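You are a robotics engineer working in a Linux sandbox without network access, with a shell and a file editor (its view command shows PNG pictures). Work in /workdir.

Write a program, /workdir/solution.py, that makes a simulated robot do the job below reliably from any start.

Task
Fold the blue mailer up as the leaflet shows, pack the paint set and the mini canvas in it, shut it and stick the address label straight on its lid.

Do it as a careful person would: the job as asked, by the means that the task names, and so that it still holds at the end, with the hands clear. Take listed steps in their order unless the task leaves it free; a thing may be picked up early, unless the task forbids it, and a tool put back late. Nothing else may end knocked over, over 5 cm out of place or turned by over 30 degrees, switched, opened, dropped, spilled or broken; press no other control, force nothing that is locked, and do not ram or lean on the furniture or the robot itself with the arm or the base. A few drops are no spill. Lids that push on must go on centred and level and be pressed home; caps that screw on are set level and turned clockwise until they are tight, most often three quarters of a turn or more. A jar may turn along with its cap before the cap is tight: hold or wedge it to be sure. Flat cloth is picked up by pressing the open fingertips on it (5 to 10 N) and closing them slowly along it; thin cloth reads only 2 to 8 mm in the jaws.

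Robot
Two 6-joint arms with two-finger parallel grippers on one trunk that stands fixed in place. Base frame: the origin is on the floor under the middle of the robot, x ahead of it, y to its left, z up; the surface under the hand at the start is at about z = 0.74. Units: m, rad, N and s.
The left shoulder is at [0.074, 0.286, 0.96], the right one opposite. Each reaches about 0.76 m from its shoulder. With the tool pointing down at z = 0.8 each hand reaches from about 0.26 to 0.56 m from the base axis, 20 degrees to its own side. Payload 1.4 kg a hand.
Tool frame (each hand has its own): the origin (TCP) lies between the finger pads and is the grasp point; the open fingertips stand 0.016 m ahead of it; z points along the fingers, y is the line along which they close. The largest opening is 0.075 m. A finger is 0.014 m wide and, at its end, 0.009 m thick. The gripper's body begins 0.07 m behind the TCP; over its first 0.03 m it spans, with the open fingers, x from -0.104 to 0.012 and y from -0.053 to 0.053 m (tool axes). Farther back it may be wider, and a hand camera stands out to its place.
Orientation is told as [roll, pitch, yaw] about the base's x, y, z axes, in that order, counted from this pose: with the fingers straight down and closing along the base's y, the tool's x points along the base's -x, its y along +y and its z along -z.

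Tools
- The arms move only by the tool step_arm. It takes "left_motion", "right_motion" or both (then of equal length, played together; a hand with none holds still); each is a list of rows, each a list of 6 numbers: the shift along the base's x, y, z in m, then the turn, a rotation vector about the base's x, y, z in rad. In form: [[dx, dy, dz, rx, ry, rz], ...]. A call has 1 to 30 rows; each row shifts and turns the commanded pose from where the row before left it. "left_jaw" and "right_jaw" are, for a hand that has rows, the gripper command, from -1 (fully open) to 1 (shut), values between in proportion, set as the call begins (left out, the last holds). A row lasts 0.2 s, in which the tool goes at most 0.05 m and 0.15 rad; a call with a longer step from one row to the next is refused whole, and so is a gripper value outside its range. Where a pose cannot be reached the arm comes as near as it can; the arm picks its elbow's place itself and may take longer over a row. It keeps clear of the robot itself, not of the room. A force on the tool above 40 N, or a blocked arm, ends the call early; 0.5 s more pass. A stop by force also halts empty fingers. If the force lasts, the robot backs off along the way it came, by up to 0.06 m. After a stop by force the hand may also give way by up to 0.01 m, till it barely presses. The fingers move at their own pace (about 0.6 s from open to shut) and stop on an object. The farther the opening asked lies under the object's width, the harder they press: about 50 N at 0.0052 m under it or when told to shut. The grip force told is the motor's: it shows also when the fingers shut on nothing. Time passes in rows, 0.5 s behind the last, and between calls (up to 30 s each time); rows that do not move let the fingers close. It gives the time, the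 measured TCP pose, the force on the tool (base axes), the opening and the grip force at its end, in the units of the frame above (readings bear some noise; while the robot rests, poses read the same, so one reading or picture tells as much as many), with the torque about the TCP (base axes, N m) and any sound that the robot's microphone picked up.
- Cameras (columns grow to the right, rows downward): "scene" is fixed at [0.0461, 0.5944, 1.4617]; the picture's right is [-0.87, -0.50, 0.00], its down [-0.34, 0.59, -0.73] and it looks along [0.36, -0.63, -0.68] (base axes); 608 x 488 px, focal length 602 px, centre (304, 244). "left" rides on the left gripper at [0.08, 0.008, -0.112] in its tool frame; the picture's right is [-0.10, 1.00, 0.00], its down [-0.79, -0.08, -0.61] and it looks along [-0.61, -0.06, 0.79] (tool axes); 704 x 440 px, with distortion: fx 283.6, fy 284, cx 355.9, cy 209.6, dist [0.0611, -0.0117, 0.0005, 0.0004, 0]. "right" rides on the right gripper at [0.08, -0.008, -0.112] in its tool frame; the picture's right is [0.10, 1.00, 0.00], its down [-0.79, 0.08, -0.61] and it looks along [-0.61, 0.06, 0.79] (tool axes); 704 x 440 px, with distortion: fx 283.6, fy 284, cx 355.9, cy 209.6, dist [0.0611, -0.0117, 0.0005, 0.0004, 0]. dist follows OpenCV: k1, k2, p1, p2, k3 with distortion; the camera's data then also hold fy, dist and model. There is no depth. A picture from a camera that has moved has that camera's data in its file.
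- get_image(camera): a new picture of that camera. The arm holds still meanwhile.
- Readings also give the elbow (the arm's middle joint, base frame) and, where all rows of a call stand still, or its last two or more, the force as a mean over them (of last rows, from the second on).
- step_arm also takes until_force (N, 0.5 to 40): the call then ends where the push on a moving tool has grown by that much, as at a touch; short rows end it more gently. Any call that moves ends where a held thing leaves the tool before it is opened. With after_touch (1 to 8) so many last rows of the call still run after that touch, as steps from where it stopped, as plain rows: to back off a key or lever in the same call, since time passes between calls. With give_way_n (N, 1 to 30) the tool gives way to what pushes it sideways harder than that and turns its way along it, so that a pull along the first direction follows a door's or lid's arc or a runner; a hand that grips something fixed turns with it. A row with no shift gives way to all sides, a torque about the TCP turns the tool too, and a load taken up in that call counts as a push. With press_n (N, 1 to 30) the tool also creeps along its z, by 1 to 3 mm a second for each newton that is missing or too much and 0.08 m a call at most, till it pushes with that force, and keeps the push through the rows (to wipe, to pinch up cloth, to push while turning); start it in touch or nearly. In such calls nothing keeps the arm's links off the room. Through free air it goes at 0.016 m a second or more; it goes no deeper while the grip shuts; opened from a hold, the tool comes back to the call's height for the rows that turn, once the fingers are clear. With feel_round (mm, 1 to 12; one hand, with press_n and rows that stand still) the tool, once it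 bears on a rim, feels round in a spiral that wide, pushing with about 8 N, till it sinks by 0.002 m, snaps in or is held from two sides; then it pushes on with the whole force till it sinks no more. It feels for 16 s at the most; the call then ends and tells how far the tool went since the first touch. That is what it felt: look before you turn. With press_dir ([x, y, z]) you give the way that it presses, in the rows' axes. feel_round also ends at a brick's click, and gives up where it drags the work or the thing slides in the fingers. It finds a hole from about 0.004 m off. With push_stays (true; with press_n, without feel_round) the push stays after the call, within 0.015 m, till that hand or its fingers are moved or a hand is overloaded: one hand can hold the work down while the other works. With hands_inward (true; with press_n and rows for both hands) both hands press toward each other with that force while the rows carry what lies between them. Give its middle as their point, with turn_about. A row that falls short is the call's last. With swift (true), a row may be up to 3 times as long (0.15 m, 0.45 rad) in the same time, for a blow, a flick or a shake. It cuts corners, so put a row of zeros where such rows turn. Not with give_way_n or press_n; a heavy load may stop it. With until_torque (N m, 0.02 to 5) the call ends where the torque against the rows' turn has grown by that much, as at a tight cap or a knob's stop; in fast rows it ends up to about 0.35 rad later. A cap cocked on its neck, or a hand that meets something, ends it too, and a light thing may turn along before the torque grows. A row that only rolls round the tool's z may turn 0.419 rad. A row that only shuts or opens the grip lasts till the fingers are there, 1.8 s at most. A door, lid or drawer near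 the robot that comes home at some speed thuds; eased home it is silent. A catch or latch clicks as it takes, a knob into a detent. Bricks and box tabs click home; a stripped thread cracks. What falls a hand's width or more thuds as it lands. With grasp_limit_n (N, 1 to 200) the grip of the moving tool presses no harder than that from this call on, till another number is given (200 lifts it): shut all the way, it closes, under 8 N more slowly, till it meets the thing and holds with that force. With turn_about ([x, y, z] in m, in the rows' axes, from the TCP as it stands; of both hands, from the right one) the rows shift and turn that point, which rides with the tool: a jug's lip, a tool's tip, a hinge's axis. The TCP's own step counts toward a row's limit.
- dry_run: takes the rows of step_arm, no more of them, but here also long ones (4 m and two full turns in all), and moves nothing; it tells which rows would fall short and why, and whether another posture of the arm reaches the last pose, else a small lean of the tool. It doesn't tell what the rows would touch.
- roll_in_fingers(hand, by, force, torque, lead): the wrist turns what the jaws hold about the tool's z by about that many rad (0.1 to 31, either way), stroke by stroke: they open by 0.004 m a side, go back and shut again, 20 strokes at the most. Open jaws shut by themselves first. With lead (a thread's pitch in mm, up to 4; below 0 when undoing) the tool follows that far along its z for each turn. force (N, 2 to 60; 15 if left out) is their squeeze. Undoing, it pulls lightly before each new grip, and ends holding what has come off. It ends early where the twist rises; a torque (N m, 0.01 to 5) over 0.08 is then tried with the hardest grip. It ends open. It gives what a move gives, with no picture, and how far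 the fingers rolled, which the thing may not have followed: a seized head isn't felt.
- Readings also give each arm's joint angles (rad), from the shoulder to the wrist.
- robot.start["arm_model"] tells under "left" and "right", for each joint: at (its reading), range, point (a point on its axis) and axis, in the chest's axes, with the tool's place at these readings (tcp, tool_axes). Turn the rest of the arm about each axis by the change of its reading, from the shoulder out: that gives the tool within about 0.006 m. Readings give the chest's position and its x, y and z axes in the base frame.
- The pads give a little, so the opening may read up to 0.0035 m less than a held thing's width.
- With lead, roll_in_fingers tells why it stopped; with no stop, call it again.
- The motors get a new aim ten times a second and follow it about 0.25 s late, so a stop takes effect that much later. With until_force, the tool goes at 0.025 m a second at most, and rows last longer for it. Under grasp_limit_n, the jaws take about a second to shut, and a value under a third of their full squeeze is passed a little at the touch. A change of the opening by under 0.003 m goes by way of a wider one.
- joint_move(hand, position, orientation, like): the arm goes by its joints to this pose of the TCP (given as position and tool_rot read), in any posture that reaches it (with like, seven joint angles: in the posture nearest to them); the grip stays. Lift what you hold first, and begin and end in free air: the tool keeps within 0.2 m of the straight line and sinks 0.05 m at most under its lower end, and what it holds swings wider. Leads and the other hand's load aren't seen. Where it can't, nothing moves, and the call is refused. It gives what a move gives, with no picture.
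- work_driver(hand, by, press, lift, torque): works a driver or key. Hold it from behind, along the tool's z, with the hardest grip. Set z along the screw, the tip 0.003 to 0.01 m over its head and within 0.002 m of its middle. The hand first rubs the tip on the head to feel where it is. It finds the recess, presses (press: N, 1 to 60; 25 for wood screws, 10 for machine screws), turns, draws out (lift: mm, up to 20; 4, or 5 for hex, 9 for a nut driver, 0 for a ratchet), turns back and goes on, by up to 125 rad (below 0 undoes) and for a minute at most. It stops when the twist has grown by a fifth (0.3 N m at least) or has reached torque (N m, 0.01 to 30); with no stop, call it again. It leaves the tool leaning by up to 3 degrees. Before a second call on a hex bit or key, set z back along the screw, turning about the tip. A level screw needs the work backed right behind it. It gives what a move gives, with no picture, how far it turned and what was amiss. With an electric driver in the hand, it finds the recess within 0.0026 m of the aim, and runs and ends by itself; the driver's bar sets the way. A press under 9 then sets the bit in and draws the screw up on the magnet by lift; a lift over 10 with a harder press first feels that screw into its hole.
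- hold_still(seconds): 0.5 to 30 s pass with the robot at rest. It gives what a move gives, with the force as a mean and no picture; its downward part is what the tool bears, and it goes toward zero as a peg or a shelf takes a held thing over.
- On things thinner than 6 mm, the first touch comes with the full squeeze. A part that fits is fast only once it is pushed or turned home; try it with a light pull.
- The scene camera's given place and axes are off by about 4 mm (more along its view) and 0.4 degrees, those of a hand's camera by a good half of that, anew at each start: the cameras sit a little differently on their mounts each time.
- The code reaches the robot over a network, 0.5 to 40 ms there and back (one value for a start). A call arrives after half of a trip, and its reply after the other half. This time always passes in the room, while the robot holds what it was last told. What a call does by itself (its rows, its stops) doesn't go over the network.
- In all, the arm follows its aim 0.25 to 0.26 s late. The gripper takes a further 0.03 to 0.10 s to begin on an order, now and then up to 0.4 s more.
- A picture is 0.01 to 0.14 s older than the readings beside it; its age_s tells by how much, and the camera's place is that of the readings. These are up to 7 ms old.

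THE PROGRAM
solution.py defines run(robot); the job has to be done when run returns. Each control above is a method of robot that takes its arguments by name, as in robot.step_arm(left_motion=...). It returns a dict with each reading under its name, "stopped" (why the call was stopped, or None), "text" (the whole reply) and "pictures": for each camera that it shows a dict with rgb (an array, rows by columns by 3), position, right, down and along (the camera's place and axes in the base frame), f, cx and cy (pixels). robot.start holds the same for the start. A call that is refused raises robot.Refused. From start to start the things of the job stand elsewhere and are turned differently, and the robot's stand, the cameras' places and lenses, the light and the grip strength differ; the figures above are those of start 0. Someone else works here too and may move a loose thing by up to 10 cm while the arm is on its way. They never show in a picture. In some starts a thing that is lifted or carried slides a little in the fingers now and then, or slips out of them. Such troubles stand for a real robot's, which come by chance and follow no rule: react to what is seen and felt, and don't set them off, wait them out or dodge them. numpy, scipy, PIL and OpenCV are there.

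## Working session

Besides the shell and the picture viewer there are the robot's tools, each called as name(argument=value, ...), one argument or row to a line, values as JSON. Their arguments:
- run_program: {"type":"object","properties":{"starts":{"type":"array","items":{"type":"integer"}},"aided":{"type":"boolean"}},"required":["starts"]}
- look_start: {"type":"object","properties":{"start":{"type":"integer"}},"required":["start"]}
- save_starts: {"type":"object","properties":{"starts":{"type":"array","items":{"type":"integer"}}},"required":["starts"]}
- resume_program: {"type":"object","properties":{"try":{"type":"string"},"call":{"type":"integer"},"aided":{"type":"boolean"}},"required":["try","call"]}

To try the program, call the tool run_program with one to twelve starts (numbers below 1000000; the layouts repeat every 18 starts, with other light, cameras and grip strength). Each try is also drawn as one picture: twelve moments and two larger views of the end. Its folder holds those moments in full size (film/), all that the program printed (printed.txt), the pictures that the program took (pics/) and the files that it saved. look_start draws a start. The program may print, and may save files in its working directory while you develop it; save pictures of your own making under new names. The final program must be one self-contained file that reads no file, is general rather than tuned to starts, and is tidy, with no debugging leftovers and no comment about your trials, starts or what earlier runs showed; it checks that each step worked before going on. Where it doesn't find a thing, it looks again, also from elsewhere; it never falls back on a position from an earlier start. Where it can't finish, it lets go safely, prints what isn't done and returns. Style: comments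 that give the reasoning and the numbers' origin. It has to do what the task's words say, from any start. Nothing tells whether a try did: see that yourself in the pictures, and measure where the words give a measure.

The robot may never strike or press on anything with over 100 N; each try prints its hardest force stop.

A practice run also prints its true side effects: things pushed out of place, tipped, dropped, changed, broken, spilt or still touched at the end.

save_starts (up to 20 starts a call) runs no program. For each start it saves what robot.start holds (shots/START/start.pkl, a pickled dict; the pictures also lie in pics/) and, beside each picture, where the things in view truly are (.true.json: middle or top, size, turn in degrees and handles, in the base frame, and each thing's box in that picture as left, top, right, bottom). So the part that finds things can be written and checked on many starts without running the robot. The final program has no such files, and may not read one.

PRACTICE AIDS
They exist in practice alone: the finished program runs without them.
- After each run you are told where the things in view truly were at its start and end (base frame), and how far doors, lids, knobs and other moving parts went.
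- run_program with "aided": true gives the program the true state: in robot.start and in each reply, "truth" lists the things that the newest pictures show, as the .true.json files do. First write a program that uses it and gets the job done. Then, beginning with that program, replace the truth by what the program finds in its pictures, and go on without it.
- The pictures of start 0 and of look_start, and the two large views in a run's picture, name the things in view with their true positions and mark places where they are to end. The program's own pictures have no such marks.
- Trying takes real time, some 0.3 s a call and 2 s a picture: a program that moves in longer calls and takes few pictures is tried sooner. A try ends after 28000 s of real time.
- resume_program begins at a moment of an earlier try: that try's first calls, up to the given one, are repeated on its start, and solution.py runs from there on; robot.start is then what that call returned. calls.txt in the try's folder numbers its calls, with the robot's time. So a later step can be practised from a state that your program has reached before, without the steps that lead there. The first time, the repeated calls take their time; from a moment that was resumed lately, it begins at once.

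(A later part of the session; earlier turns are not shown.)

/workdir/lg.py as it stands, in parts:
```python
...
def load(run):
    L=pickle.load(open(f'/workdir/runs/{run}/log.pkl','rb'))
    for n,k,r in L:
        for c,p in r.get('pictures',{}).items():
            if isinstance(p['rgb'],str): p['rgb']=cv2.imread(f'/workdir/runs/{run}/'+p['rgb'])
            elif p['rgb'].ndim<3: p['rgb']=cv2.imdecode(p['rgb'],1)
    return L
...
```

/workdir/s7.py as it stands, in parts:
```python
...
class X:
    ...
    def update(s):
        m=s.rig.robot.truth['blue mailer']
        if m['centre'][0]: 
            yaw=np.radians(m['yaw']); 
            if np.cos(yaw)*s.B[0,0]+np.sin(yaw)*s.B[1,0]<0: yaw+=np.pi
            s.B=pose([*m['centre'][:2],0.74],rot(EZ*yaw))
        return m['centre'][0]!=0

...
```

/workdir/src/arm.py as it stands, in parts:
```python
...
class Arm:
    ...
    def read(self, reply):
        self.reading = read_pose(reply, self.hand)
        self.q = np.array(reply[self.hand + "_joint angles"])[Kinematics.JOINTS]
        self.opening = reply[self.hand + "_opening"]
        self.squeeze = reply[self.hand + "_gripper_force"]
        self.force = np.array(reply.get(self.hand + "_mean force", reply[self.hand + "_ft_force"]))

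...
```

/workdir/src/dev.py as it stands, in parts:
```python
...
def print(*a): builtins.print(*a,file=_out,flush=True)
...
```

```bash
cd /workdir; for s in 56 59 60 64; do echo "== $s"; sed -n '/mark g/,$p' runs/084_start$s/out.txt | cut -c1-170 | head -60; done
```

```text
== 56
== mark g 782
  t 1104 cpu 52
-- pack the paint set right (1, 0)
   was [-1.4   0.81] 0.438
   find paint set [0.399, -0.403, 0.749] 56.0 0 True  [-390.65    4.26    0.  ]
   was [ 1.07 -0.07] -0.0
   find paint set [0.375, -0.012, 0.752] 94.0 0 True packed [1.07 0.93 0.  ]
   look  [0.376, -0.012] 94.0   
-- pack the canvas right (1, -12)
   was [2.37 1.21] 179.177
   find canvas [0.26, -0.441, 0.748] -75.0 0 True  [-419.86  145.64    0.  ]
   was [ 0.07 -0.  ] -0.0
   find canvas [0.375, -0.012, 0.769] 94.0 0 True packed [0.07 1.   0.  ]
   look  [0.376, -0.012] 94.0   
== mark h 809
  t 1148 cpu 56
station [ 0.37 -0.01] 124 [15.79] 29.0
   look  [0.382, -0.013] 123.0   
-- shut the lid left (25, -1, 15) ((-1, 25), (180, 28), 90)
   over [81.6, -73.8, 71.1, 87.6, 87.9, 87.9] [ -8. 104.] [3. 1. 1.] 75 0 [ 0. -0.]  
   insist [81.6, -73.8, 71.1, 87.6, 87.9, 87.9] [  5. 104.] [ 6.  1. -1.] 75 0 [ 0. -0.]  
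   tuck 136 None 48 [81.6, -73.8, 71.1, 87.6, 87.9, 87.9] [ -7. 102.] [-4. -1. -1.] 48 0 [ 0. -0.]  
   tuck 137 102 40 [81.6, -73.8, 71.1, 87.6, 87.9, 87.9] [ -9. 102.] [-2. -1. -0.] 40 0 [1. 1.]  
   tuck 138 122 32 [81.6, -73.8, 71.1, 87.6, 87.9, 87.9] [-1. 97.] [ 5.  2. -0.] 32 0 [1. 1.]  
   tuck 148 122 32 [81.6, -73.8, 71.1, 87.6, 87.9, 87.9] [-9. 88.] [ 5.  4. -0.] 32 0 [1. 1.]  
   tuck 159 121 32 [81.6, -73.8, 71.1, 87.6, 87.9, 87.9] [-14.  76.] [6. 5. 2.] 32 0 [1. 1.]  
   open [81.6, -73.8, 71.1, 87.6, 87.9, 83.7] [-11.  74.] [ 2.  1. -1.] 44 0 [1. 1.]  
   open [81.6, -73.8, 71.1, 87.6, 87.9, 83.7] [-13.  74.] [-6. -3. -1.] 75 0 [1. 1.]  
   home 4 [81.6, -73.8, 71.1, 87.6, 87.9, 83.7] [-16.  48.] [6. 1. 0.] 75 0 [1. 1.]  
   home 14 [81.6, -73.8, 71.1, 87.6, 87.9, 83.7] [-18.  40.] [0. 0. 2.] 75 0 [1. 1.]  
   free [81.6, -73.8, 71.1, 87.6, 87.9, 83.7] [-14. 110.] [-2. -2. -1.] 75 0 [1. 1.]  
   look fw=84 [0.381, -0.013] 122.0   
== mark i 838
  t 1213 cpu 68
-- stick the label on right (0, 1, 35) (None, (np.float64(360.0), 30), 90)
   was [1.98 0.12] -0.085
   find label [0.471, 0.217, 0.815] -59.0 0 True  [ 147.36 -198.21    0.  ]
   above [ 18.47   4.94 146.15] [ 3.  4. -2.] 0.8 [ 23. -22. 127.] 2.0 39 [0.845, 0.889] 0  
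   laid [17.25 23.26 77.48] [1. 0. 4.] 0.8 [20. -3. 60.] 2.0 39 [0.778, 0.822] 0 l=-71 
   pinned [17.27 24.91 75.28] [-0.  0. -0.] 0.3 [24. -1. 61.] 7.0 63 [0.781, 0.821] 0  
   back [17.74 59.29 78.95] [ 2.  1. -4.] 8.1 [24.  8. 41.] 12.0 3 [0.779, 0.784] 0 llw=83 l=-76 tf=58 
   free [ 18.96  60.78 127.23] [ 1. -1. -3.] 8.1 [25.  6. 38.] 12.0 0 [0.778, 0.778] 0 l=-64 tf=61 
   look  [0.376, -0.016] 122.0   
-- press the label down left 90
   smooth [ 20.32   1.15 111.04] [ 4. -3. -1.] 9.9 [25. -0. 38.] 12.0 0 [0.778, 0.778] 0  
   look  [0.376, -0.016] 122.0   
== mark j 877
  t 1280 cpu 72
   look  [0.376, -0.016] 122.0   
== 59
== mark g 600
  t 889 cpu 46
-- pack the paint set right (1, -12)
   was [-2.77 -2.03] 0.17
   find paint set [0.453, -0.285, 0.749] 134.0 0 True  [-298.43 -171.28    0.  ]
   was [-0.48  0.94] 180.0
   find paint set [0.357, 0.046, 0.752] -104.0 0 True packed [-0.48  1.94  0.  ]
   look  [0.359, 0.046] 76.0   
-- pack the canvas right (1, -12)
   was [0. 0.] 0.0
   find canvas [0.558, -0.362, 0.748] -30.0 0 True  [-347.74 -291.79    0.  ]
   was [-0.24 -0.03] 0.0
   find canvas [0.358, 0.046, 0.769] 76.0 0 True packed [-0.24  0.97  0.  ]
   look  [0.359, 0.046] 76.0   
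== mark h 627
  t 930 cpu 52
station [0.4  0.03] 54 [15.79] 29.56
   look  [0.399, 0.029] 55.0   
-- shut the lid right (-25, 1, -15) ((1, 0), (35, 28), 135)
!! right hand out of reach, approached as far as the arm can: row 11 (row 11: the arm would meet the other arm; short by 0.013 m and 0.14 rad)
   look  [0.398, 0.028] 55.0   
station [ 0.37 -0.01] 48 [15.79] 29.146
   look liw=94 llw=79 lwt=85 [0.366, -0.018] 48.0   
-- shut the lid right (-25, 1, -15) ((1, 0), (35, 28), 135)
   over [85.9, 56.3, 75.7, 87.7, 88.8, 86.2] [ -6. 106.] [-1.  1.  3.] 75 0 [ 0. -0.]  
   insist [85.9, 53.4, 75.6, 87.7, 88.8, 86.2] [  4. 104.] [-0. -0.  2.] 75 0 [ 0. -0.]  
   tuck 136 None 48 [85.9, 52.8, 75.6, 88.2, 88.8, 86.2] [ -3. 105.] [0. 1. 3.] 54 0 [ 0. -0.]  
   tuck 137 102 40 [85.9, 53.3, 78.4, 88.2, 88.8, 86.2] [ -7. 103.] [-0.  0.  2.] 40 1 [ 0. -0.]  
   tuck 138 122 32 [85.9, 59.3, 94.9, 88.2, 88.8, 86.2] [-9. 99.] [-2. -1.  4.] 32 2 [ 0. -0.]  
   tuck 148 122 32 [85.9, 69.5, 84.6, 88.5, 88.9, 86.2] [-18.  88.] [-4.  0.  3.] 32 2 [ 0. -0.]  
   tuck 159 121 32 [85.9, 79.2, 81.6, 88.7, 89.0, 91.3] [-23.  75.] [-5. -0.  6.] 31 2 [ 0. -0.]  
   open [85.9, 77.8, 76.1, 88.7, 89.0, 91.3] [-14.  76.] [ 6. -2.  1.] 44 0 [-1.  0.]  
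   open [85.9, 74.2, 75.8, 88.7, 89.0, 91.3] [-8. 77.] [-2.  3.  2.] 75 1 [-1.  0.]  
   home 4 [85.9, 86.2, 46.9, 88.8, 89.0, 91.3] [-8. 64.] [ 0. -1. 24.] 75 0 [-1.  0.]  
   home 14 [85.9, 86.5, 42.6, 88.8, 89.0, 91.3] [-8. 57.] [ 1. -1. 31.] 74 0 [-1.  0.]  
   free [85.9, 52.2, 50.4, 88.9, 89.0, 91.3] [-12. 110.] [-1. -0. -2.] 74 1 [-1.  0.]  
   look fw=91 llw=89 lwt=93 l=52 tf=50 [0.365, -0.019] 48.0   
-- shut the lid right (0, 1, -15) ((1, 25), (35, 28), 135)
   over [91.3, 48.7, 50.4, 88.9, 89.0, 91.3] [  5. 108.] [-3.  0.  1.] 74 0 [0. 0.]  
   insist [91.3, 48.7, 50.4, 88.9, 89.0, 91.3] [  5. 104.] [-6.  0. -0.] 74 0 [0. 0.]  
   tuck 136 None 55 [91.3, 48.7, 52.5, 88.8, 89.0, 91.3] [  6. 106.] [-1. -1. -0.] 55 0 [0. 0.]  
   tuck 137 102 40 [90.5, 56.8, 72.7, 88.8, 89.0, 91.3] [ -2. 105.] [-6. -1.  1.] 40 0 [0. 0.]  
   tuck 138 122 32 [88.5, 64.6, 78.6, 88.8, 89.0, 91.3] [ -7. 103.] [-5. -0.  2.] 32 1 [0. 0.]  
   tuck 148 122 32 [88.5, 76.8, 78.3, 88.8, 89.0, 91.3] [-15.  86.] [-3.  0.  1.] 32 1 [-1.  1.]  
   tuck 159 121 32 [88.5, 81.9, 72.9, 88.8, 89.0, 91.3] [-23.  75.] [-4. -1.  7.] 32 0 [-1.  1.]  
   open [88.5, 82.1, 64.9, 88.8, 89.0, 91.3] [-13.  75.] [ 7. -2. -1.] 44 0 [-1.  1.]  
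   open [88.5, 76.4, 64.5, 88.8, 89.0, 91.3] [-11.  77.] [-1.  1.  2.] 74 0 [-1.  1.]  
   home 4 [88.5, 86.6, 39.6, 88.8, 89.0, 91.3] [-10.  63.] [-0. -2. 23.] 74 0 [-1.  1.]  
   home 14 [88.5, 86.9, 34.1, 88.8, 89.0, 91.3] [-10.  57.] [ 0. -3. 30.] 74 0 [-1.  1.]  
   free [91.3, 53.0, 44.6, 88.9, 89.0, 91.3] [-12. 110.] [ 0. -0. -2.] 74 0 [-1.  1.]  
   look tf=45 [0.364, -0.019] 48.0   
-- shut the lid right (25, 1, -15) ((-1, 0), (145, 28), 45)
   over [91.3, 49.0, 46.9, 88.9, 89.0, 91.3] [  5. 106.] [1. 1. 2.] 74 0 [-1. -1.]  
   insist [91.3, 49.0, 46.9, 88.9, 89.0, 91.3] [  5. 106.] [1. 1. 2.] 74 0 [-1. -1.]  
   tuck 136 None 56 [91.3, 49.0, 50.1, 88.9, 89.0, 91.3] [  7. 106.] [-4.  1.  1.] 55 0 [-1. -1.]  
   tuck 137 102 40 [91.3, 58.8, 62.4, 88.9, 89.0, 91.3] [ -2. 106.] [-0. -2.  3.] 40 1 [-0.  0.]  
   tuck 138 122 32 [91.3, 62.8, 73.5, 88.9, 89.0, 91.3] [ -8. 104.] [ 2. -4.  3.] 31 1 [0. 1.]  
   tuck 148 122 32 [91.3, 76.4, 73.5, 89.0, 89.0, 91.3] [-16.  85.] [-5.  1.  1.] 31 0 [0. 1.]  
   tuck 159 121 32 [91.3, 83.2, 69.0, 89.0, 89.0, 91.3] [-22.  74.] [-6.  1.  5.] 31 0 [1. 2.]  
   open [91.3, 82.7, 59.2, 89.0, 89.0, 91.3] [-12.  74.] [ 8. -2.  1.] 44 1 [1. 2.]  
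== 60
== mark g 712
  t 1093 cpu 54
-- pack the paint set right (1, 0)
   was [ 3.06 -0.32] 0.266
   find paint set [0.489, -0.286, 0.749] 37.0 0 True  [-262.12  -92.94    0.  ]
   was [-1.86  1.13] -0.0
   find paint set [0.376, -0.033, 0.752] 94.0 0 True packed [-1.86  2.13  0.  ]
   look  [0.378, -0.03] 94.0   
-- pack the canvas right (1, 0)
   was [2.7  0.03] -179.762
   find canvas [0.348, -0.342, 0.748] -163.0 0 True  [-309.15   51.69    0.  ]
   was [-1.93  0.14] 173.0
   find canvas [0.377, -0.032, 0.769] -93.0 0 True packed [-1.93  1.14  0.  ]
   look  [0.379, -0.03] 94.0   
== mark h 739
  t 1129 cpu 58
station [ 0.38 -0.03] 64 [15.79] 29.0
   look  [0.377, -0.033] 64.0   
-- shut the lid right (-25, 1, -15) ((1, 0), (0, 28), 90)
   over [83.0, 51.4, 75.6, 94.6, 88.8, 89.7] [ -6. 105.] [0. 1. 4.] 75 0 [0. 0.]  
   insist [83.0, 47.6, 75.5, 94.6, 88.8, 89.7] [  4. 103.] [ 1. -1.  2.] 75 0 [0. 0.]  
   tuck 136 None 49 [83.0, 50.8, 75.5, 94.6, 88.8, 89.7] [ -2. 102.] [-4.  2. -0.] 48 1 [0. 0.]  
   tuck 137 102 40 [83.0, 54.9, 80.5, 94.6, 88.9, 89.7] [ -8. 101.] [ 2. -2.  2.] 40 0 [0. 0.]  
   tuck 138 122 32 [83.0, 59.4, 98.4, 94.6, 88.9, 89.7] [-9. 97.] [ 1. -5.  4.] 32 3 [0. 0.]  
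   tuck 148 122 32 [83.0, 69.4, 88.5, 94.6, 89.0, 91.3] [-17.  88.] [ 0. -3.  2.] 32 1 [0. 2.]  
   tuck 159 121 32 [83.0, 77.6, 84.2, 94.6, 89.0, 91.3] [-22.  77.] [-4. -0.  8.] 33 4 [0. 2.]  
   open [83.0, 79.0, 76.0, 94.6, 89.0, 91.3] [-12.  75.] [ 4. -3.  2.] 44 0 [0. 2.]  
   open [83.0, 74.9, 75.7, 94.6, 89.0, 91.3] [-6. 76.] [-4.  8.  1.] 75 0 [0. 2.]  
   home 4 [83.0, 86.2, 46.1, 94.6, 89.1, 91.3] [-4. 63.] [ 0. -2. 26.] 75 0 [0. 2.]  
   home 14 [83.0, 86.5, 42.1, 94.6, 89.1, 91.3] [-3. 57.] [ 1. -2. 32.] 75 0 [0. 2.]  
   free [83.0, 53.5, 49.5, 94.6, 89.1, 91.3] [-12. 109.] [-0.  0. -3.] 75 0 [0. 2.]  
   look fw=91 l=54 tf=50 [0.375, -0.032] 64.0   
-- shut the lid right (0, 1, -15) ((1, 25), (0, 28), 135)
   over [91.3, 47.9, 49.5, 94.6, 89.1, 91.3] [  4. 107.] [-0. -0.  3.] 75 0 [-1.  0.]  
   insist [91.3, 47.9, 49.5, 94.6, 89.1, 91.3] [  4. 107.] [-0. -0.  3.] 75 0 [-1.  0.]  
   tuck 136 None 55 [91.3, 47.9, 52.3, 94.6, 89.1, 91.3] [  5. 104.] [ 7. -2. -0.] 57 0 [-1.  0.]  
   tuck 137 102 40 [91.2, 55.7, 72.1, 94.6, 89.1, 91.3] [ -4. 105.] [-4.  0.  0.] 40 1 [-1.  0.]  
   tuck 138 122 32 [87.8, 64.2, 78.6, 94.6, 89.1, 91.3] [ -8. 103.] [-0. -3.  2.] 32 1 [-1.  2.]  
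   tuck 148 122 32 [87.8, 76.6, 78.6, 94.6, 89.1, 91.3] [-16.  85.] [-5.  3.  1.] 32 0 [-1.  2.]  
   tuck 159 121 32 [87.8, 82.2, 71.7, 94.6, 89.1, 91.3] [-23.  76.] [-5.  1.  5.] 31 0 [-1.  2.]  
   open [87.8, 82.3, 64.0, 94.6, 89.1, 91.3] [-13.  74.] [ 6. -5.  1.] 45 0 [-1.  2.]  
   open [87.8, 76.5, 63.7, 94.6, 89.1, 91.3] [-9. 76.] [-6.  5.  1.] 75 0 [-1.  2.]  
   home 4 [87.8, 86.6, 40.4, 94.6, 89.1, 91.3] [-8. 63.] [ 1. -3. 23.] 75 0 [-1.  2.]  
   home 14 [87.8, 86.8, 35.0, 94.6, 89.1, 91.3] [-6. 56.] [-1.  0. 30.] 75 0 [-1.  2.]  
   free [91.3, 53.6, 47.0, 94.6, 89.1, 91.3] [-12. 109.] [ 0. -1. -3.] 75 0 [-1.  3.]  
   look bw=91 tf=47 [0.372, -0.032] 64.0   
-- shut the lid right (0, 1, -15) ((1, 25), (0, 28), 135)
   over [91.3, 48.1, 48.0, 94.6, 89.1, 91.3] [  4. 107.] [-0.  0.  2.] 75 0 [0. 0.]  
   insist [91.3, 48.1, 51.1, 94.6, 89.1, 91.3] [  5. 105.] [-1.  0.  2.] 75 0 [0. 0.]  
   tuck 136 None 55 [91.3, 48.1, 53.0, 94.6, 89.1, 91.3] [  5. 104.] [ 5. -1. -0.] 55 0 [0. 0.]  
   tuck 137 102 40 [90.3, 57.9, 67.5, 94.6, 89.1, 91.3] [ -5. 105.] [-1.  1.  1.] 40 1 [0. 0.]  
   tuck 138 122 32 [84.1, 66.7, 77.1, 94.6, 89.1, 91.3] [ -7. 102.] [-5.  1.  3.] 32 1 [-0.  1.]  
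   tuck 148 122 32 [84.1, 79.0, 76.9, 94.6, 89.1, 91.3] [-15.  86.] [-5.  4.  2.] 31 0 [-0.  1.]  
   tuck 159 121 32 [84.8, 86.0, 60.4, 94.6, 89.1, 91.3] [-22.  79.] [-4. -0. 12.] 31 0 [-0.  1.]  
   open [88.5, 82.6, 61.5, 94.6, 89.1, 91.3] [-13.  75.] [ 4. -4.  1.] 44 0 [-0.  1.]  
   open [91.3, 76.4, 61.1, 94.6, 89.1, 91.3] [-9. 76.] [-5.  5.  1.] 75 0 [-0.  1.]  
   home 4 [91.3, 86.7, 38.1, 94.6, 89.1, 91.3] [-8. 63.] [-0. -3. 24.] 75 0 [-0.  1.]  
   home 14 [91.3, 86.9, 32.8, 94.6, 89.1, 91.3] [-6. 56.] [-1. -1. 32.] 75 0 [-0.  1.]  
   free [91.3, 52.9, 44.6, 94.5, 89.1, 91.3] [-13. 110.] [-0. -0. -2.] 75 0 [-1.  2.]  
   look liw=101 lwt=78 tf=45 [0.37, -0.032] 64.0   
== 64
== mark g 676
  t 1000 cpu 52
-- pack the paint set right (1, 0)
   was [-0.87  0.07] 0.031
   find paint set [0.496, -0.4, 0.749] 36.0 0 True  [-279.26 -153.11    0.  ]
   was [0.24 2.15] 1.0
   find paint set [0.412, -0.091, 0.752] 77.0 0 True packed [0.24 3.15 0.  ]
   look  [0.415, -0.092] 76.0   
!! there is no room to pack the canvas
== mark h 690
  t 1020 cpu 60
station [ 0.39 -0.11] 61 [15.79] 28.146
   look  [0.383, -0.106] 61.0   
-- shut the lid right (-25, 1, -15) ((1, 25), (0, 28), 90)
   over [84.7, 50.4, 76.3, 88.3, 88.9, 87.1] [ -6. 107.] [0. 1. 4.] 74 0 [-0. -1.]  
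   insist [84.7, 48.4, 76.2, 88.3, 88.9, 87.1] [  4. 103.] [-2.  0.  3.] 74 0 [-0. -1.]  
   tuck 136 None 48 [84.7, 50.0, 76.2, 88.3, 88.9, 87.1] [ -3. 105.] [0. 2. 0.] 49 0 [-0. -1.]  
   tuck 137 102 40 [84.7, 53.4, 78.8, 88.3, 88.9, 87.1] [ -9. 104.] [-3.  3.  0.] 40 1 [-0. -1.]  
   tuck 138 122 32 [84.7, 57.4, 100.9, 88.3, 88.9, 90.7] [ -9. 100.] [-4.  2.  3.] 31 7 [-0. -1.]  
   tuck 148 122 32 [84.7, 66.5, 95.4, 88.4, 88.9, 91.3] [-16.  91.] [-2.  1.  5.] 32 4 [-0. -1.]  
   tuck 159 121 32 [84.7, 77.3, 84.7, 88.7, 88.9, 91.3] [-24.  79.] [-2. -0.  8.] 32 4 [ 0. -0.]  
   open [84.7, 77.9, 76.6, 88.7, 88.9, 91.3] [-14.  77.] [-0. -1.  2.] 44 0 [ 0. -0.]  
   open [84.7, 73.0, 76.4, 88.7, 88.9, 91.3] [-6. 79.] [-3.  6.  0.] 75 0 [ 0. -0.]  
   home 4 [84.7, 86.1, 48.7, 88.8, 89.0, 91.3] [-6. 65.] [ 1. -3. 23.] 75 0 [ 0. -0.]  
   home 14 [84.7, 86.4, 43.8, 88.9, 89.0, 91.3] [-3. 60.] [ 2. -2. 30.] 75 0 [ 0. -0.]  
   free [84.7, 51.7, 52.9, 88.9, 89.0, 91.3] [-12. 111.] [ 1. -0. -1.] 75 0 [ 0. -0.]  
   look fw=91 l=52 tf=53 [0.383, -0.106] 62.0   
-- shut the lid right (0, 1, -15) ((1, 25), (0, 28), 135)
   over [91.3, 46.9, 52.9, 88.9, 89.0, 91.3] [  4. 107.] [ 0. -0.  2.] 75 0 [ 0. -0.]  
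   insist [91.3, 46.9, 52.9, 88.9, 89.0, 91.3] [  4. 107.] [ 0. -0.  2.] 75 0 [ 0. -0.]  
   tuck 136 None 54 [91.3, 48.2, 54.3, 88.9, 89.0, 91.3] [  6. 104.] [ 5. -3. -1.] 55 0 [ 0. -0.]  
   tuck 137 102 40 [90.5, 56.1, 74.1, 88.9, 89.0, 91.3] [ -4. 105.] [-3.  1.  1.] 40 1 [-0.  1.]  
   tuck 138 122 32 [88.5, 61.2, 84.3, 88.9, 89.0, 91.3] [ -8. 105.] [-4.  2.  1.] 31 1 [-1.  2.]  
   tuck 148 122 32 [88.5, 72.9, 83.5, 88.9, 89.0, 91.3] [-15.  89.] [-3.  3.  0.] 31 0 [-1.  2.]  
   tuck 159 121 32 [88.5, 81.1, 75.7, 88.9, 89.0, 91.3] [-23.  77.] [-3.  3.  3.] 31 0 [-1.  2.]  
   open [88.5, 80.4, 67.5, 88.9, 89.0, 91.3] [-13.  77.] [ 4. -5.  1.] 44 0 [-1.  2.]  
   open [88.5, 76.0, 67.2, 88.9, 89.0, 91.3] [-8. 78.] [-3.  4.  2.] 75 0 [-1.  2.]  
   home 4 [88.5, 86.6, 40.7, 88.9, 89.0, 91.3] [-7. 65.] [-1. -3. 25.] 75 0 [-1.  2.]  
   home 14 [88.5, 86.8, 35.9, 88.9, 89.0, 91.3] [-5. 59.] [-1.  0. 30.] 75 0 [-1.  2.]  
   free [91.3, 53.6, 46.8, 88.9, 89.0, 91.3] [-12. 111.] [-0. -1. -2.] 75 0 [-1.  3.]  
   look l=54 tf=47 [0.38, -0.106] 61.0   
-- shut the lid right (0, 1, -15) ((1, 25), (0, 28), 135)
   over [91.3, 47.3, 52.1, 88.9, 89.0, 91.3] [  3. 106.] [-1.  0.  3.] 75 0 [ 0. -0.]  
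   insist [91.3, 47.8, 52.5, 88.9, 89.0, 91.3] [  5. 105.] [-1.  1.  2.] 75 0 [ 0. -0.]  
   tuck 136 None 55 [91.3, 48.2, 53.7, 88.9, 89.0, 91.3] [  4. 104.] [ 5. -2. -0.] 56 0 [ 0. -0.]  
   tuck 137 102 40 [91.3, 57.2, 68.0, 88.9, 89.0, 91.3] [ -5. 105.] [-3.  1.  1.] 40 1 [ 0. -0.]  
   tuck 138 122 32 [87.9, 62.8, 79.9, 88.9, 89.0, 91.3] [ -9. 103.] [-4.  0.  1.] 32 0 [ 0. -0.]  
   tuck 148 122 32 [87.9, 74.6, 79.8, 88.9, 89.0, 91.3] [-17.  88.] [-4.  2.  1.] 31 1 [-0.  1.]  
   tuck 159 121 32 [87.9, 82.8, 70.2, 88.9, 89.0, 91.3] [-24.  77.] [-3.  2.  7.] 31 0 [-0.  1.]  
   open [87.9, 81.8, 61.4, 88.9, 89.0, 91.3] [-14.  76.] [ 4. -5.  1.] 44 0 [-0.  1.]  
   open [87.9, 76.6, 61.0, 88.9, 89.0, 91.3] [-9. 77.] [-5.  7.  2.] 75 0 [-0.  1.]  
   home 4 [87.9, 86.8, 36.6, 88.9, 89.0, 91.3] [-8. 64.] [-1. -2. 25.] 75 0 [-0.  1.]  
   home 14 [87.9, 87.0, 31.5, 88.9, 89.0, 91.3] [-6. 59.] [ 1. -2. 32.] 75 0 [-0.  1.]  
   free [91.3, 53.9, 44.3, 88.9, 89.0, 91.3] [-12. 110.] [ 3. -2. -2.] 75 0 [-0.  1.]  
   look tf=44 [0.379, -0.106] 61.0   
-- shut the lid right (-25, 1, -15) ((1, 25), (0, 28), 90)
   over [91.3, 47.7, 50.6, 88.9, 89.0, 91.3] [  5. 107.] [-0.  0.  2.] 75 0 [-1. -0.]  
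   insist [91.3, 47.7, 50.6, 88.9, 89.0, 91.3] [  5. 107.] [-0.  0.  2.] 75 0 [-1. -0.]  
   tuck 136 None 56 [91.3, 47.3, 52.2, 88.9, 89.0, 91.3] [  5. 105.] [ 3. -1. -1.] 56 0 [-1. -0.]  
   tuck 137 102 40 [91.3, 57.7, 68.5, 88.9, 89.0, 91.3] [ -5. 105.] [-2.  1.  2.] 40 1 [-1. -0.]  
```

```bash
cd /workdir; cat t10.py pv.py lg.py; for s in 55 57 58 62; do echo "== $s"; sed -n '/mark d/,$p' runs/084_start$s/out.txt | cut -c1-150 | head -16; done; tail -12 runs/084_start57/out.txt | cut -c1-200
```

```text
import pickle,glob,sys
for d in sorted(glob.glob('runs/084_*')):
    L=pickle.load(open(d+'/log.pkl','rb')); M=pickle.load(open(d+'/marks.pkl','rb'))
    if 'd' not in M: continue
    A={}; done=set()
    for i,(n,k,r) in enumerate(L):
        now={t['name'][12:]:t['now'] for t in r.get('truth',[]) if 'now' in t}; A.update(now)
        if i<M['d']['n']: continue
        for s in ('left','right'):
            o,t,w=(A.get(f'{s} {p}',0) for p in ('outer wall','wall top','inner wall'))
            for tag,lim in (('pre',110),('rolled',215),('clamp',266)):
                if o+t+w>lim and (s,tag) not in done:
                    done.add((s,tag)); f=lambda n: (f"{A[n]:5.1f}" if n in now else f"({A[n]:3.0f})")
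                    print(d[-2:],s[0],tag.ljust(6),f'{o:5.1f} {t:5.1f} {w:5.1f}','fw',f('front wall'),'bw',f('back wall'),'fe',f(s+' front ear'),'be',f(s+' back ear'),'lid',f('lid'),'wing',f(s+' lid wing'))
exec(open('lg.py').read())
# pv.py run idx... : pictures counted from the end (negative) 
L=load(sys.argv[1]); P=[(r['n'],c,p['rgb']) for n,k,r in L[1:] for c,p in r.get('pictures',{}).items()]
ims=[P[int(i)][2] for i in sys.argv[2:]]; print([P[int(i)][:2] for i in sys.argv[2:]]); grid(ims,2)
import pickle,sys,glob
exec(''.join(open(f'/workdir/src/{m.strip()}.py').read() for m in open('/workdir/src/ORDER')))
np.set_printoptions(precision=2,suppress=True,linewidth=200)
def load(run):
    L=pickle.load(open(f'/workdir/runs/{run}/log.pkl','rb'))
    for n,k,r in L:
        for c,p in r.get('pictures',{}).items():
            if isinstance(p['rgb'],str): p['rgb']=cv2.imread(f'/workdir/runs/{run}/'+p['rgb'])
            elif p['rgb'].ndim<3: p['rgb']=cv2.imdecode(p['rgb'],1)
    return L
def grid(ims,cols,name='/workdir/pics/z.png'):
    h=max(i.shape[0] for i in ims); w=max(i.shape[1] for i in ims)
    ims=[np.pad(i,((0,h-i.shape[0]),(0,w-i.shape[1]),(0,0))) for i in ims]
    while len(ims)%cols: ims.append(ims[0]*0)
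    cv2.imwrite(name,np.vstack([np.hstack(ims[i:i+cols]) for i in range(0,len(ims),cols)])[...,::-1])
== 55
== mark d 562
  t 815 cpu 41
-- roll a side wall over right (26, -1, 0) (('floor', 28, 15), (20, 27), 60)
   look  [0.424, -0.086] 66.0   
   rolled [87.1, 67.5, 78.0] 24.7 3 0 [30. 22. -2.] 27 
   borne 17 [87.1, 74.3, 72.2] 26.7 10 20 [30. 22. -2.] 27 
   eased [86.5, 69.3, 73.8] 25.4 2 -4 [30. 22. -2.] 27 
   swung [88.5, 81.2, 77.5] 24.5 1 3  0 
   clamp [90.0, 69.9, 110.1] 9.1 21 8  0 
   drag [89.7, 77.8, 102.5] 9.1 22 23  0 
   cock 0 [89.7, 78.0, 102.3] 9.0 22 -3  1 
   cock 13 [89.7, 77.2, 102.4] 9.9 6 -1  0 
   cock 26 [89.7, 77.0, 102.1] 16.1 1 0  0 
   borne 17 [89.6, 78.6, 100.5] 24.5 0 6  1 
   eased [89.6, 78.6, 100.5] 24.9 1 -3  -1 
   swung [89.6, 78.5, 100.7] 20.9 0 0  -1 
== 57
== mark d 469
  t 685 cpu 33
station [ 0.31 -0.07] 89 [20.49 22.54] 38.023
   look  [0.32, -0.081] 88.0   
-- roll a side wall over right (16, -1, -7) (('floor', 43, -20), (0, 27), -20)
   look  [0.321, -0.082] 89.0   
   rolled [87.5, 38.1, 101.8] 25.0 2 0 [ 53. -13.  -3.] 27 
   borne 10 [87.1, 37.6, 108.6] 25.7 5 10 [ 53. -13.  -3.] 27 
   eased [86.7, 32.7, 110.3] 25.0 2 -1 [ 53. -14.  -4.] 29 
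   swung [89.7, 35.2, 124.9] 21.5 0 2  -1 
   clamp [90.5, 53.6, 123.7] 9.1 14 8  -1 
   drag [90.5, 58.5, 121.0] 8.2 28 8  0 
   cock 0 [90.4, 57.4, 120.9] 9.5 4 -4  0 
   cock 13 [90.4, 53.9, 121.9] 11.6 4 -3  0 
   cock 26 [90.2, 47.1, 122.5] 15.6 3 0  0 
   borne 10 [88.8, 44.8, 113.4] 24.2 2 2  0 
== 58
== mark d 648
  t 952 cpu 53
-- roll a side wall over right (26, -1, 0) (('floor', 43, 15), (20, 18), 60)
   look fw=86 [0.441, 0.002] 104.0   
   rolled [86.2, 65.6, 76.4] 25.7 3 0 [50. 23. -3.] 28 
   borne 17 [87.2, 75.4, 71.7] 26.6 12 20 [50. 22. -3.] 28 
   eased [87.4, 78.2, 68.8] 26.1 10 -4 [50. 23. -3.] 28 
   swung [88.8, 76.2, 88.4] 20.2 1 2  -1 
   clamp [89.9, 70.2, 109.8] 9.0 13 8  -1 
   drag [89.6, 80.7, 99.6] 9.2 15 16  -1 heard: click
   look lbe=89 lfe=89 liw=99 low=90 lwt=80 l=-55 [0.444, 0.006] 104.0   
station [ 0.45 -0.01] 126 [22.48] 28.732
   look rbe=70 riw=43 rwt=23 [0.46, -0.013] 126.0   
-- roll a side wall over left (16, 1, 7) (('floor', -28, -20), (160, 27), 160)
   look bw=84 rbe=83 row=29 [0.46, -0.013] 126.0   
   rolled [87.1, 41.8, 104.3] 25.2 4 2 [-29. -13.  -3.] 27 
== 62
== mark d 487
  t 725 cpu 35
-- roll a side wall over right (16, -1, 7) (('floor', 28, 15), (20, 27), 60)
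   look fw=86 [0.414, 0.038] 81.0   
   rolled [86.9, 37.6, 107.3] 25.6 3 -1 [33. 22. -1.] 28 
   borne 24 [87.0, 39.3, 106.7] 27.7 18 26 [33. 22. -1.] 27 
   eased [87.5, 31.6, 114.4] 25.8 5 0 [33. 22. -1.] 28 
   swung [89.5, 36.1, 123.2] 21.5 1 2  0 
   clamp [90.5, 58.7, 120.8] 8.3 21 6  0 
   drag [90.4, 59.9, 119.6] 8.4 22 23  0 
   cock 0 [90.4, 57.9, 120.9] 9.2 7 -2  0 
   cock 13 [90.0, 51.4, 119.7] 14.6 1 0  0 
   cock 26 [90.3, 49.5, 122.4] 15.8 2 -1  -1 
   borne 24 [89.4, 47.0, 117.0] 24.7 0 35  0 
   eased [89.4, 46.8, 116.7] 25.1 2 -3  0 
   swung [89.7, 46.0, 119.3] 20.3 0 -2  0 
                       ~~~~~~^^^
  File "solution.py", line 1259, in best
    value, hold = self.beside(a, w, duty, k, max(best[0], TIGHT), value)
                  ~~~~~~~~~~~^^^^^^^^^^^^^^^^^^^^^^^^^^^^^^^^^^^^^^^^^^^
  File "solution.py", line 1272, in beside
    self.hand_gaps[w, duty] = hands_apart(placed(poses, way.shape), placed(np.array([h.poses[-1] for h in holds]), SHUT_HAND))
                                                                    ~~~~~~^^^^^^^^^^^^^^^^^^^^^^^^^^^^^^^^^^^^^^^^^^^^^^^^^^^
  File "solution.py", line 329, in placed
    centres = balls[:, :3] @ np.swapaxes(T[..., :3, :3], -1, -2) + T[..., None, :3, 3]
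                                         ~^^^^^^^^^^^^^
IndexError: too many indices for array: array is 1-dimensional, but 2 were indexed
```

```bash
cd /workdir; python3 t10.py 2>&1 | cut -c1-200 | head -50; cat src/dev.py; cat build.py
```

```text
55 l pre     38.3  44.8  53.1 fw  89.7 bw  88.3 fe  84.8 be  86.6 lid (-56) wing  88.3
55 l rolled  87.1  67.5  78.0 fw  89.1 bw  88.2 fe  89.1 be  89.1 lid (-56) wing  88.3
55 l clamp   90.0  69.9 110.1 fw  89.2 bw  88.1 fe  89.5 be  89.5 lid -56.1 wing  88.3
55 r pre     40.5  33.4  63.9 fw  89.1 bw  87.4 fe  86.2 be  85.6 lid (-58) wing ( 96)
55 r rolled  85.9  46.6  93.9 fw  89.1 bw ( 87) fe  89.0 be  88.9 lid (-58) wing  96.3
55 r clamp   90.4  58.0 120.7 fw  89.1 bw  87.4 fe  90.0 be  89.9 lid -57.7 wing  96.2
56 l pre     39.5  50.1  50.6 fw  88.1 bw  83.1 fe  86.3 be  85.6 lid (-51) wing  87.6
56 l rolled  86.5  70.2  69.0 fw  88.0 bw  83.1 fe  89.0 be  88.7 lid (-51) wing  87.6
56 l clamp   90.0  68.8 111.2 fw  88.0 bw  83.3 fe  89.5 be  89.5 lid -52.1 wing  87.6
56 r pre     46.5  38.3  58.3 fw  88.0 bw  81.1 fe  85.5 be  84.8 lid (-58) wing ( 88)
56 r rolled  87.3  58.1  88.5 fw  88.0 bw  81.2 fe  89.1 be  88.8 lid (-58) wing ( 88)
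56 r clamp   90.0  69.4 110.7 fw  88.0 bw  81.3 fe  89.5 be  89.5 lid -57.1 wing  87.9
57 l pre     41.1  29.4  70.4 fw  89.0 bw  86.6 fe  85.0 be  83.6 lid (-56) wing ( 97)
57 l rolled  87.5  38.1 101.8 fw  88.5 bw  85.9 fe  89.2 be  89.0 lid (-56) wing  97.2
57 l clamp   90.5  53.6 123.7 fw  88.5 bw  86.1 fe  90.0 be  90.0 lid -55.4 wing  97.1
58 l pre     39.0  49.0  51.3 fw  86.5 bw  87.9 fe  84.5 be  86.5 lid (-54) wing  87.7
58 l rolled  86.2  65.6  76.4 fw  85.9 bw  87.9 fe  88.8 be  89.0 lid (-54) wing  87.7
58 l clamp   89.9  70.2 109.8 fw  86.1 bw  87.2 fe  89.5 be  89.5 lid -55.4 wing  87.8
58 r pre     46.8  33.7  61.4 fw  86.1 bw  83.7 fe  84.0 be  82.7 lid (-55) wing ( 95)
58 r rolled  89.8  43.0  84.4 fw  86.1 bw  83.7 fe  89.4 be  89.4 lid (-55) wing ( 95)
58 r clamp   90.5  57.0 122.1 fw  86.1 bw  85.1 fe  90.0 be  90.0 lid -56.0 wing  94.7
59 l pre     41.5  48.2  47.3 fw  85.4 bw  88.5 fe  85.9 be  86.2 lid (-52) wing  88.1
59 l rolled  87.4  74.4  71.2 fw  85.4 bw  88.5 fe  89.0 be  89.2 lid (-52) wing  88.1
59 l clamp   90.0  70.0 110.0 fw  86.2 bw  88.2 fe  89.5 be  89.5 lid -52.1 wing  88.1
59 r pre     41.2  55.5  43.5 fw  86.2 bw  87.9 fe  84.2 be  85.8 lid (-55) wing ( 88)
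59 r rolled  85.9  74.4  61.6 fw  86.2 bw  87.9 fe  88.8 be  88.9 lid (-55) wing ( 88)
59 r clamp   90.0  69.8 110.2 fw  86.2 bw  87.9 fe  89.5 be  89.5 lid -54.9 wing  87.6
60 l pre     31.2  45.1  41.1 fw  90.4 bw  86.6 fe  85.8 be  83.9 lid (-58) wing  95.8
60 l rolled  87.6  81.5  65.8 fw  90.1 bw  86.0 fe  89.2 be  89.1 lid (-58) wing  95.8
60 l clamp   90.0  69.3 110.7 fw  90.6 bw  85.3 fe  89.5 be  89.5 lid -58.2 wing  95.3
60 r pre     39.9  45.2  54.7 fw  90.5 bw  82.9 fe  86.7 be  84.5 lid (-57) wing ( 88)
60 r rolled  87.1  64.8  82.2 fw  90.5 bw  82.9 fe  89.2 be  88.8 lid (-57) wing ( 88)
60 r clamp   89.9  71.4 108.7 fw  90.5 bw  83.8 fe  89.5 be  89.5 lid -57.1 wing  87.8
61 r pre     41.5  43.6  52.3 fw  89.0 bw  86.9 fe  86.0 be  84.9 lid (-55) wing  88.6
61 r rolled  87.0  71.4  75.4 fw  88.8 bw  86.7 fe  89.1 be  89.0 lid (-55) wing  88.6
61 r clamp   89.9  71.7 108.5 fw  89.1 bw  86.4 fe  89.5 be  89.5 lid -58.1 wing  88.6
62 l pre     44.6  28.8  65.4 fw  85.5 bw  88.7 fe  86.5 be  85.6 lid (-59) wing  96.2
62 l rolled  85.9  39.8 101.1 fw  85.4 bw  88.5 fe  88.8 be  89.0 lid (-59) wing  96.2
62 l clamp   90.5  52.8 123.4 fw  85.6 bw  88.2 fe  89.9 be  90.0 lid -58.7 wing  96.1
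64 l pre     40.0  51.6  47.4 fw  87.4 bw  86.7 fe  84.0 be  85.4 lid (-54) wing  88.3
64 l rolled  86.8  69.5  75.9 fw  87.0 bw  86.6 fe  89.0 be  89.0 lid (-54) wing  88.3
64 l clamp   89.8  70.3 108.5 fw  87.1 bw  86.7 fe  89.4 be  89.4 lid -54.6 wing  88.3
64 r pre     36.3  55.4  44.8 fw  87.1 bw  86.2 fe  84.4 be  86.0 lid (-59) wing  88.9
64 r rolled  87.2  77.7  67.9 fw  87.1 bw  86.2 fe  89.1 be  89.0 lid (-59) wing  88.9
64 r clamp   89.9  70.1 109.9 fw  87.1 bw  86.2 fe  89.5 be  89.5 lid -57.4 wing  88.9


import pickle,base64,builtins,traceback
np.set_printoptions(precision=2,suppress=True,linewidth=200)
_out=open('out.txt','w')
def print(*a): builtins.print(*a,file=_out,flush=True)
class Rec:
    """development only: records all replies"""
    def __init__(s, robot):
        s.r=robot; s.start=robot.start; s.Refused=robot.Refused; s.log=[('start',{},robot.start)]; s.n=N0; s.truth={}; s.marks={}; s.last={}
        s.see(robot.start)
    def see(s,r):
        for t in r.get('truth',[]): s.truth[t['name']]=dict(t,n=s.n)
    def __getattr__(s,name):
        f=getattr(s.r,name)
        def g(**k):
            s.n+=1; r=f(**k); s.see(r)
            rr=dict(r,n=s.n)
            if 'pictures' in rr:
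                rr['pictures']={c:dict(p,rgb=s.keep(p['rgb'])) for c,p in rr['pictures'].items()}
            s.log.append((name,k,rr)); return r
        return g
    def keep(s,rgb):
        name=f'p{s.n}.png'; cv2.imwrite(name,np.asarray(rgb),[cv2.IMWRITE_PNG_COMPRESSION,1]); return name
    def angles(s):
        return ' '.join(f"{''.join(w[0] for w in n[12:].split())}={t['now']:.0f}" for n,t in sorted(s.truth.items()) if 'now' in t and t['n']==s.n and abs(t['now']-s.last.get(n,0))>1.5 and not s.last.update({n:t['now']}))
    def save(s): pickle.dump(s.log,open('log.pkl','wb')); pickle.dump(LOOKS,open('looks.pkl','wb'))
def mark(rig,name,**extra):
    r=rig.robot; d={h:{k:v for k,v in a.__dict__.items() if k!='kin'} for h,a in rig.arms.items()}
    r.marks[name]=dict(n=r.n,arms=d,kin={h:a.kin.__dict__ for h,a in rig.arms.items()},extra=extra,scene=rig.scene)
    r.marks[name]=pickle.loads(pickle.dumps(r.marks[name]))
    pickle.dump(r.marks,open('marks.pkl','wb')); print('== mark',name,r.n)
def restore(robot):
    rig=Rig.__new__(Rig); rig.robot=robot; rig.arms={}; rig.reply=robot.start; rig.clicks=0; rig.scene=STATE['scene']
    for h in HANDS:
        a=Arm.__new__(Arm); a.__dict__.update(STATE['arms'][h]); a.kin=Kinematics.__new__(Kinematics); k=a.kin; k.__dict__.update(STATE['kin'][h]); rig.arms[h]=a
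        k.zero,_,o=k.layout(k.tool); k.sense=np.sign([k.axes[0,2],1,1,1,k.axes[4]@o,k.axes[5]@k.tool[:3,2]])
        a.load=np.zeros((0,4)); a.usual_weight=a.weight(a.kin.posture(pose([0.38,0.1*a.side,0.78],DOWN)))[1]
    rig.left,rig.right=rig.arms['left'],rig.arms['right']
    rig.take(robot.start)
    for a in rig.arms.values():
        if np.linalg.norm(a.reading[:3,3]-a.command[:3,3])>0.004: print('anchor',a.hand,(a.reading[:3,3]-a.command[:3,3])*1000); rig.anchor(a)
    return rig,STATE['extra']
def run(robot):
    rec=Rec(robot)
    try: main(rec)
    except Exception: print(traceback.format_exc()); builtins.print('EXC')
    finally: rec.save()
import sys,pickle,base64
# build.py exp.py [run mark]...
mods=[l.strip() for l in open('src/ORDER')]
s=''.join(open(f'src/{m}.py').read() for m in mods)
s+='\nN0=0\nSTATE=None\n'+open('src/dev.py').read()
for run,mk in zip(sys.argv[2::2],sys.argv[3::2]):
    m=pickle.load(open(f'runs/{run}/marks.pkl','rb'))[mk]
    s+=f"\nif __import__('os').getcwd().endswith('start{run.split('start')[1]}'):\n    STATE=pickle.loads(base64.b64decode({base64.b64encode(pickle.dumps(m))!r}))\n    N0={m['n']}\n"
    print('resume',run,m['n'])
s+=open(sys.argv[1]).read()
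compile(s,'solution.py','exec')
open('solution.py','w').write(s)
```

```bash
cd /workdir; for s in 55 57 58 62 60 59; do echo "== $s"; sed -n '/mark a/,/mark b/p' runs/084_start$s/out.txt | grep -A4 -E 'crease the (top|wing)' | grep -v -E '^--$|station|stop' | cut -c1-75 | sed 's/\[.*//' | tr '\n' ' ' | sed 's/-- crease the/\n/g; s/   look/ |/g'; echo; done
```

```text
== 55

 top flap right (-22, -1)  | riw=17   | riw=30   | riw=34   | riw=44 rwt=17  
 wing flap right (163.7, -1)  | llw=23   | llw=40   | llw=64   | llw=98  
 wing flap left (163.7, 1)  | rlw=22   | rlw=36   | rlw=64   | rlw=98  
 top flap right (22, 1) !! right hand out of reach, approached as far as the arm can: row 3 (row 3:  |    | llw=88  
 top flap right (-22, 1)  | liw=11   | liw=25   | liw=28   | liw=32  
== 57

 top flap right (-22, -1)  | riw=20   | riw=41   | rwt=32  
 wing flap left (163.7, 1)  | rlw=22   | rlw=39   | rlw=65   | rlw=97  
 top flap left (-22, 1)  | liw=20   | liw=35   | liw=47 lwt=19  
 wing flap right (163.7, -1)  | llw=24   | llw=35   | llw=65  
== 58

 top flap right (22, -1)  | riw=20   | riw=34   | riw=43 rwt=22  
 tuck flap right (25, 1) 
 top flap right (22, 1)  | liw=21   | liw=40   | lwt=33  
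 wing flap left (163.7, 1)  | rlw=23   | rlw=41   | rlw=66   | rlw=96  
 wing flap left (163.7, -1)  | llw=23   | llw=38   | llw=65   | llw=96  
== 62

 top flap left (-22, 1)  | liw=17   | liw=28   | liw=36   | liw=46 lwt=19  
 top flap left (-22, 1)  | riw=16   | riw=31   | riw=37 rwt=35  
 wing flap right (163.7, 1)  | rlw=21   | rlw=37   | rlw=64   | rlw=95  
 wing flap right (163.7, -1)  | llw=23   | llw=38   | llw=65   | llw=97  
== 60

 top flap right (-22, -1)  | liw=15   | liw=31   | liw=36   | liw=38 lwt=38  
 top flap right (22, -1)  | riw=19   | riw=30   | riw=40   | riw=42 rwt=30  
 wing flap left (163.7, 1)  | rlw=23   | rlw=36   | rlw=64   | rlw=97  
 wing flap left (163.7, -1)  | llw=21   | llw=35   | llw=64   | llw=96  
== 59

 top flap left (-22, -1)  | riw=21   | riw=33   | riw=36 rwt=42  
 top flap left (-22, 1)  | liw=21   | liw=34   | liw=38 lwt=36  
 wing flap right (163.7, -1)  | llw=25   | llw=39   | llw=64   | llw=95  
 wing flap right (163.7, 1)  | rlw=26   | rlw=41   | rlw=64   | rlw=97  
```

```bash
cd /workdir; cat > t9.py <<'E'
exec(open('lg.py').read())
import pickle
for run in ('084_start57','084_start59'):
    L=pickle.load(open(f'runs/{run}/log.pkl','rb')); M=pickle.load(open(f'runs/{run}/marks.pkl','rb'))
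    A={}
    print(run)
    for n,k,r in L[M['d']['n']:M['d']['n']+62]:
        now={t['name'][12:]:t['now'] for t in r.get('truth',[]) if 'now' in t}; A.update(now)
        s='left' if run.endswith('57') else 'left'
        print(r['n'],n[:4],k.get('camera',''),len(k.get('right_motion',[])),len(k.get('left_motion',[])),[A.get(f'{s} {p}') for p in ('outer wall','wall top','inner wall')],r.get('right_opening'),r.get('right_gripper_force'),r.get('right_ft_force')) if r['n']>M['d']['n']+(22 if run.endswith('57') else 3) and r['n']<M['d']['n']+(48 if run.endswith('57') else 30) else 0
E
python3 t9.py
```

```text
084_start57
492 get_ scene 0 0 [26.8, 17.9, 47.7] None None None
493 step  7 0 [26.8, 17.9, 47.7] 0.055 0.1 [0.9, 1.2, 2.3]
494 step  2 0 [26.8, 17.9, 47.7] 0.055 0.2 [-1.0, -0.3, 2.9]
495 step  4 0 [41.1, 29.4, 70.4] 0.0551 0.0 [2.7, -2.9, 1.5]
496 step  1 0 [42.7, 34.2, 80.8] 0.0549 0.1 [-1.4, -2.0, 3.5]
497 step  2 0 [45.5, 32.5, 77.0] 0.0462 0.2 [3.5, -3.5, -2.4]
498 step  2 0 [58.2, 28.5, 71.0] 0.0481 0.5 [2.7, -2.4, -1.4]
499 step  2 0 [76.7, 26.3, 64.8] 0.0523 0.6 [-2.8, -2.3, 0.6]
500 step  1 0 [87.0, 27.8, 68.2] 0.0533 0.1 [-2.0, -1.9, 3.1]
501 step  1 0 [88.1, 34.2, 81.0] 0.0387 0.6 [-2.8, -1.3, 3.3]
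502 step  1 0 [87.5, 38.1, 101.8] 0.025 1.7 [-1.9, -0.4, 0.4]
503 step  4 0 [87.1, 37.6, 108.6] 0.0257 4.6 [-1.3, 3.1, 10.5]
504 hold  0 0 [87.1, 37.8, 108.4] 0.0257 5.0 [-0.6, 2.2, 10.4]
505 step  3 0 [86.9, 33.7, 110.3] 0.025 2.2 [0.5, 0.2, -1.1]
506 join  0 0 [86.9, 33.7, 110.3] 0.025 2.3 [0.6, 0.6, 0.0]
507 join  0 0 [86.9, 33.7, 110.3] 0.025 2.0 [1.9, 0.0, -0.4]
508 step  0 3 [86.9, 33.6, 110.3] 0.025 2.3 [3.0, -0.7, 0.2]
509 step  1 0 [86.7, 32.7, 110.3] 0.025 2.1 [1.5, -1.2, -0.8]
510 step  0 6 [86.7, 32.5, 110.3] 0.025 2.1 [2.8, -0.4, -3.2]
511 step  0 15 [86.6, 32.4, 110.3] 0.0251 3.1 [1.2, -0.2, -2.0]
512 step  4 0 [87.4, 32.3, 113.7] 0.0223 1.2 [0.9, -0.2, 1.4]
513 step  3 0 [88.2, 33.8, 116.6] 0.0235 0.5 [-2.4, -1.4, 2.7]
514 step  1 0 [89.7, 35.2, 124.9] 0.0215 0.3 [-2.6, -2.2, 2.5]
515 step  4 0 [90.5, 53.6, 123.7] 0.0091 13.9 [-0.6, -0.3, 6.6]
516 step  2 0 [90.4, 56.7, 121.3] 0.0095 6.0 [0.6, 0.4, 0.4]
084_start59
467 step  2 0 [0.0, 36.1, 37.6] 0.0322 0.1 [4.1, 2.6, -1.2]
468 step  3 0 [0.0, 36.1, 37.6] 0.0322 0.1 [-2.8, -3.1, 2.6]
469 step  3 0 [1.2, 35.9, 37.2] 0.002 52.7 [-3.6, -2.1, 0.3]
470 step  9 0 [58.7, 23.9, 19.9] 0.002 52.0 [-8.0, -7.7, -2.1]
471 hold  0 0 [59.2, 23.9, 19.9] 0.002 52.0 [-4.8, -5.2, -2.1]
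472 step  2 0 [28.6, 36.3, 38.0] 0.002 51.9 [5.7, 6.1, 0.4]
473 step  3 0 [28.6, 36.3, 37.9] 0.0257 0.1 [4.1, 4.8, -0.6]
474 step  2 0 [28.6, 36.3, 37.9] 0.0257 0.1 [1.0, 0.2, -2.3]
475 get_ right 0 0 [28.6, 36.3, 37.9] None None None
476 get_ scene 0 0 [28.6, 36.3, 37.9] None None None
477 step  8 0 [28.6, 36.3, 37.9] 0.055 0.1 [0.2, 0.6, 2.9]
478 step  2 0 [28.6, 36.3, 37.9] 0.055 0.1 [-0.6, -1.0, 2.2]
479 step  3 0 [41.5, 48.2, 47.3] 0.055 0.0 [-3.7, -2.9, 2.4]
480 step  1 0 [42.6, 56.6, 55.1] 0.055 0.1 [-0.3, -2.6, 2.0]
481 step  2 0 [45.1, 54.4, 54.4] 0.0459 0.0 [0.1, -1.1, -2.2]
482 step  2 0 [60.2, 48.4, 50.0] 0.048 0.5 [-1.7, -2.8, -0.7]
483 step  2 0 [77.0, 44.8, 46.3] 0.0522 0.7 [-4.4, -4.0, 1.0]
484 step  1 0 [87.6, 50.2, 51.3] 0.0512 0.6 [0.2, -2.0, 2.6]
485 step  1 0 [89.6, 57.9, 59.9] 0.0387 0.1 [-0.6, -0.6, 3.3]
486 step  1 0 [87.4, 74.4, 71.2] 0.0256 3.8 [3.7, 1.2, -0.2]
487 step  10 0 [88.7, 97.3, 52.8] 0.0273 14.7 [-0.3, 2.7, 25.7]
488 hold  0 0 [88.7, 98.0, 52.8] 0.0273 15.2 [-0.9, 2.3, 25.9]
489 step  7 0 [88.6, 96.7, 49.0] 0.0255 7.6 [-0.5, 1.8, 0.7]
490 step  0 6 [87.2, 84.2, 54.8] 0.028 1.5 [-0.8, -0.2, 0.9]
491 join  0 0 [87.6, 83.9, 61.2] 0.0253 2.4 [0.1, -0.4, -0.8]
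492 join  0 0 [87.6, 83.9, 61.2] 0.0253 2.5 [0.9, 0.4, 0.2]
```

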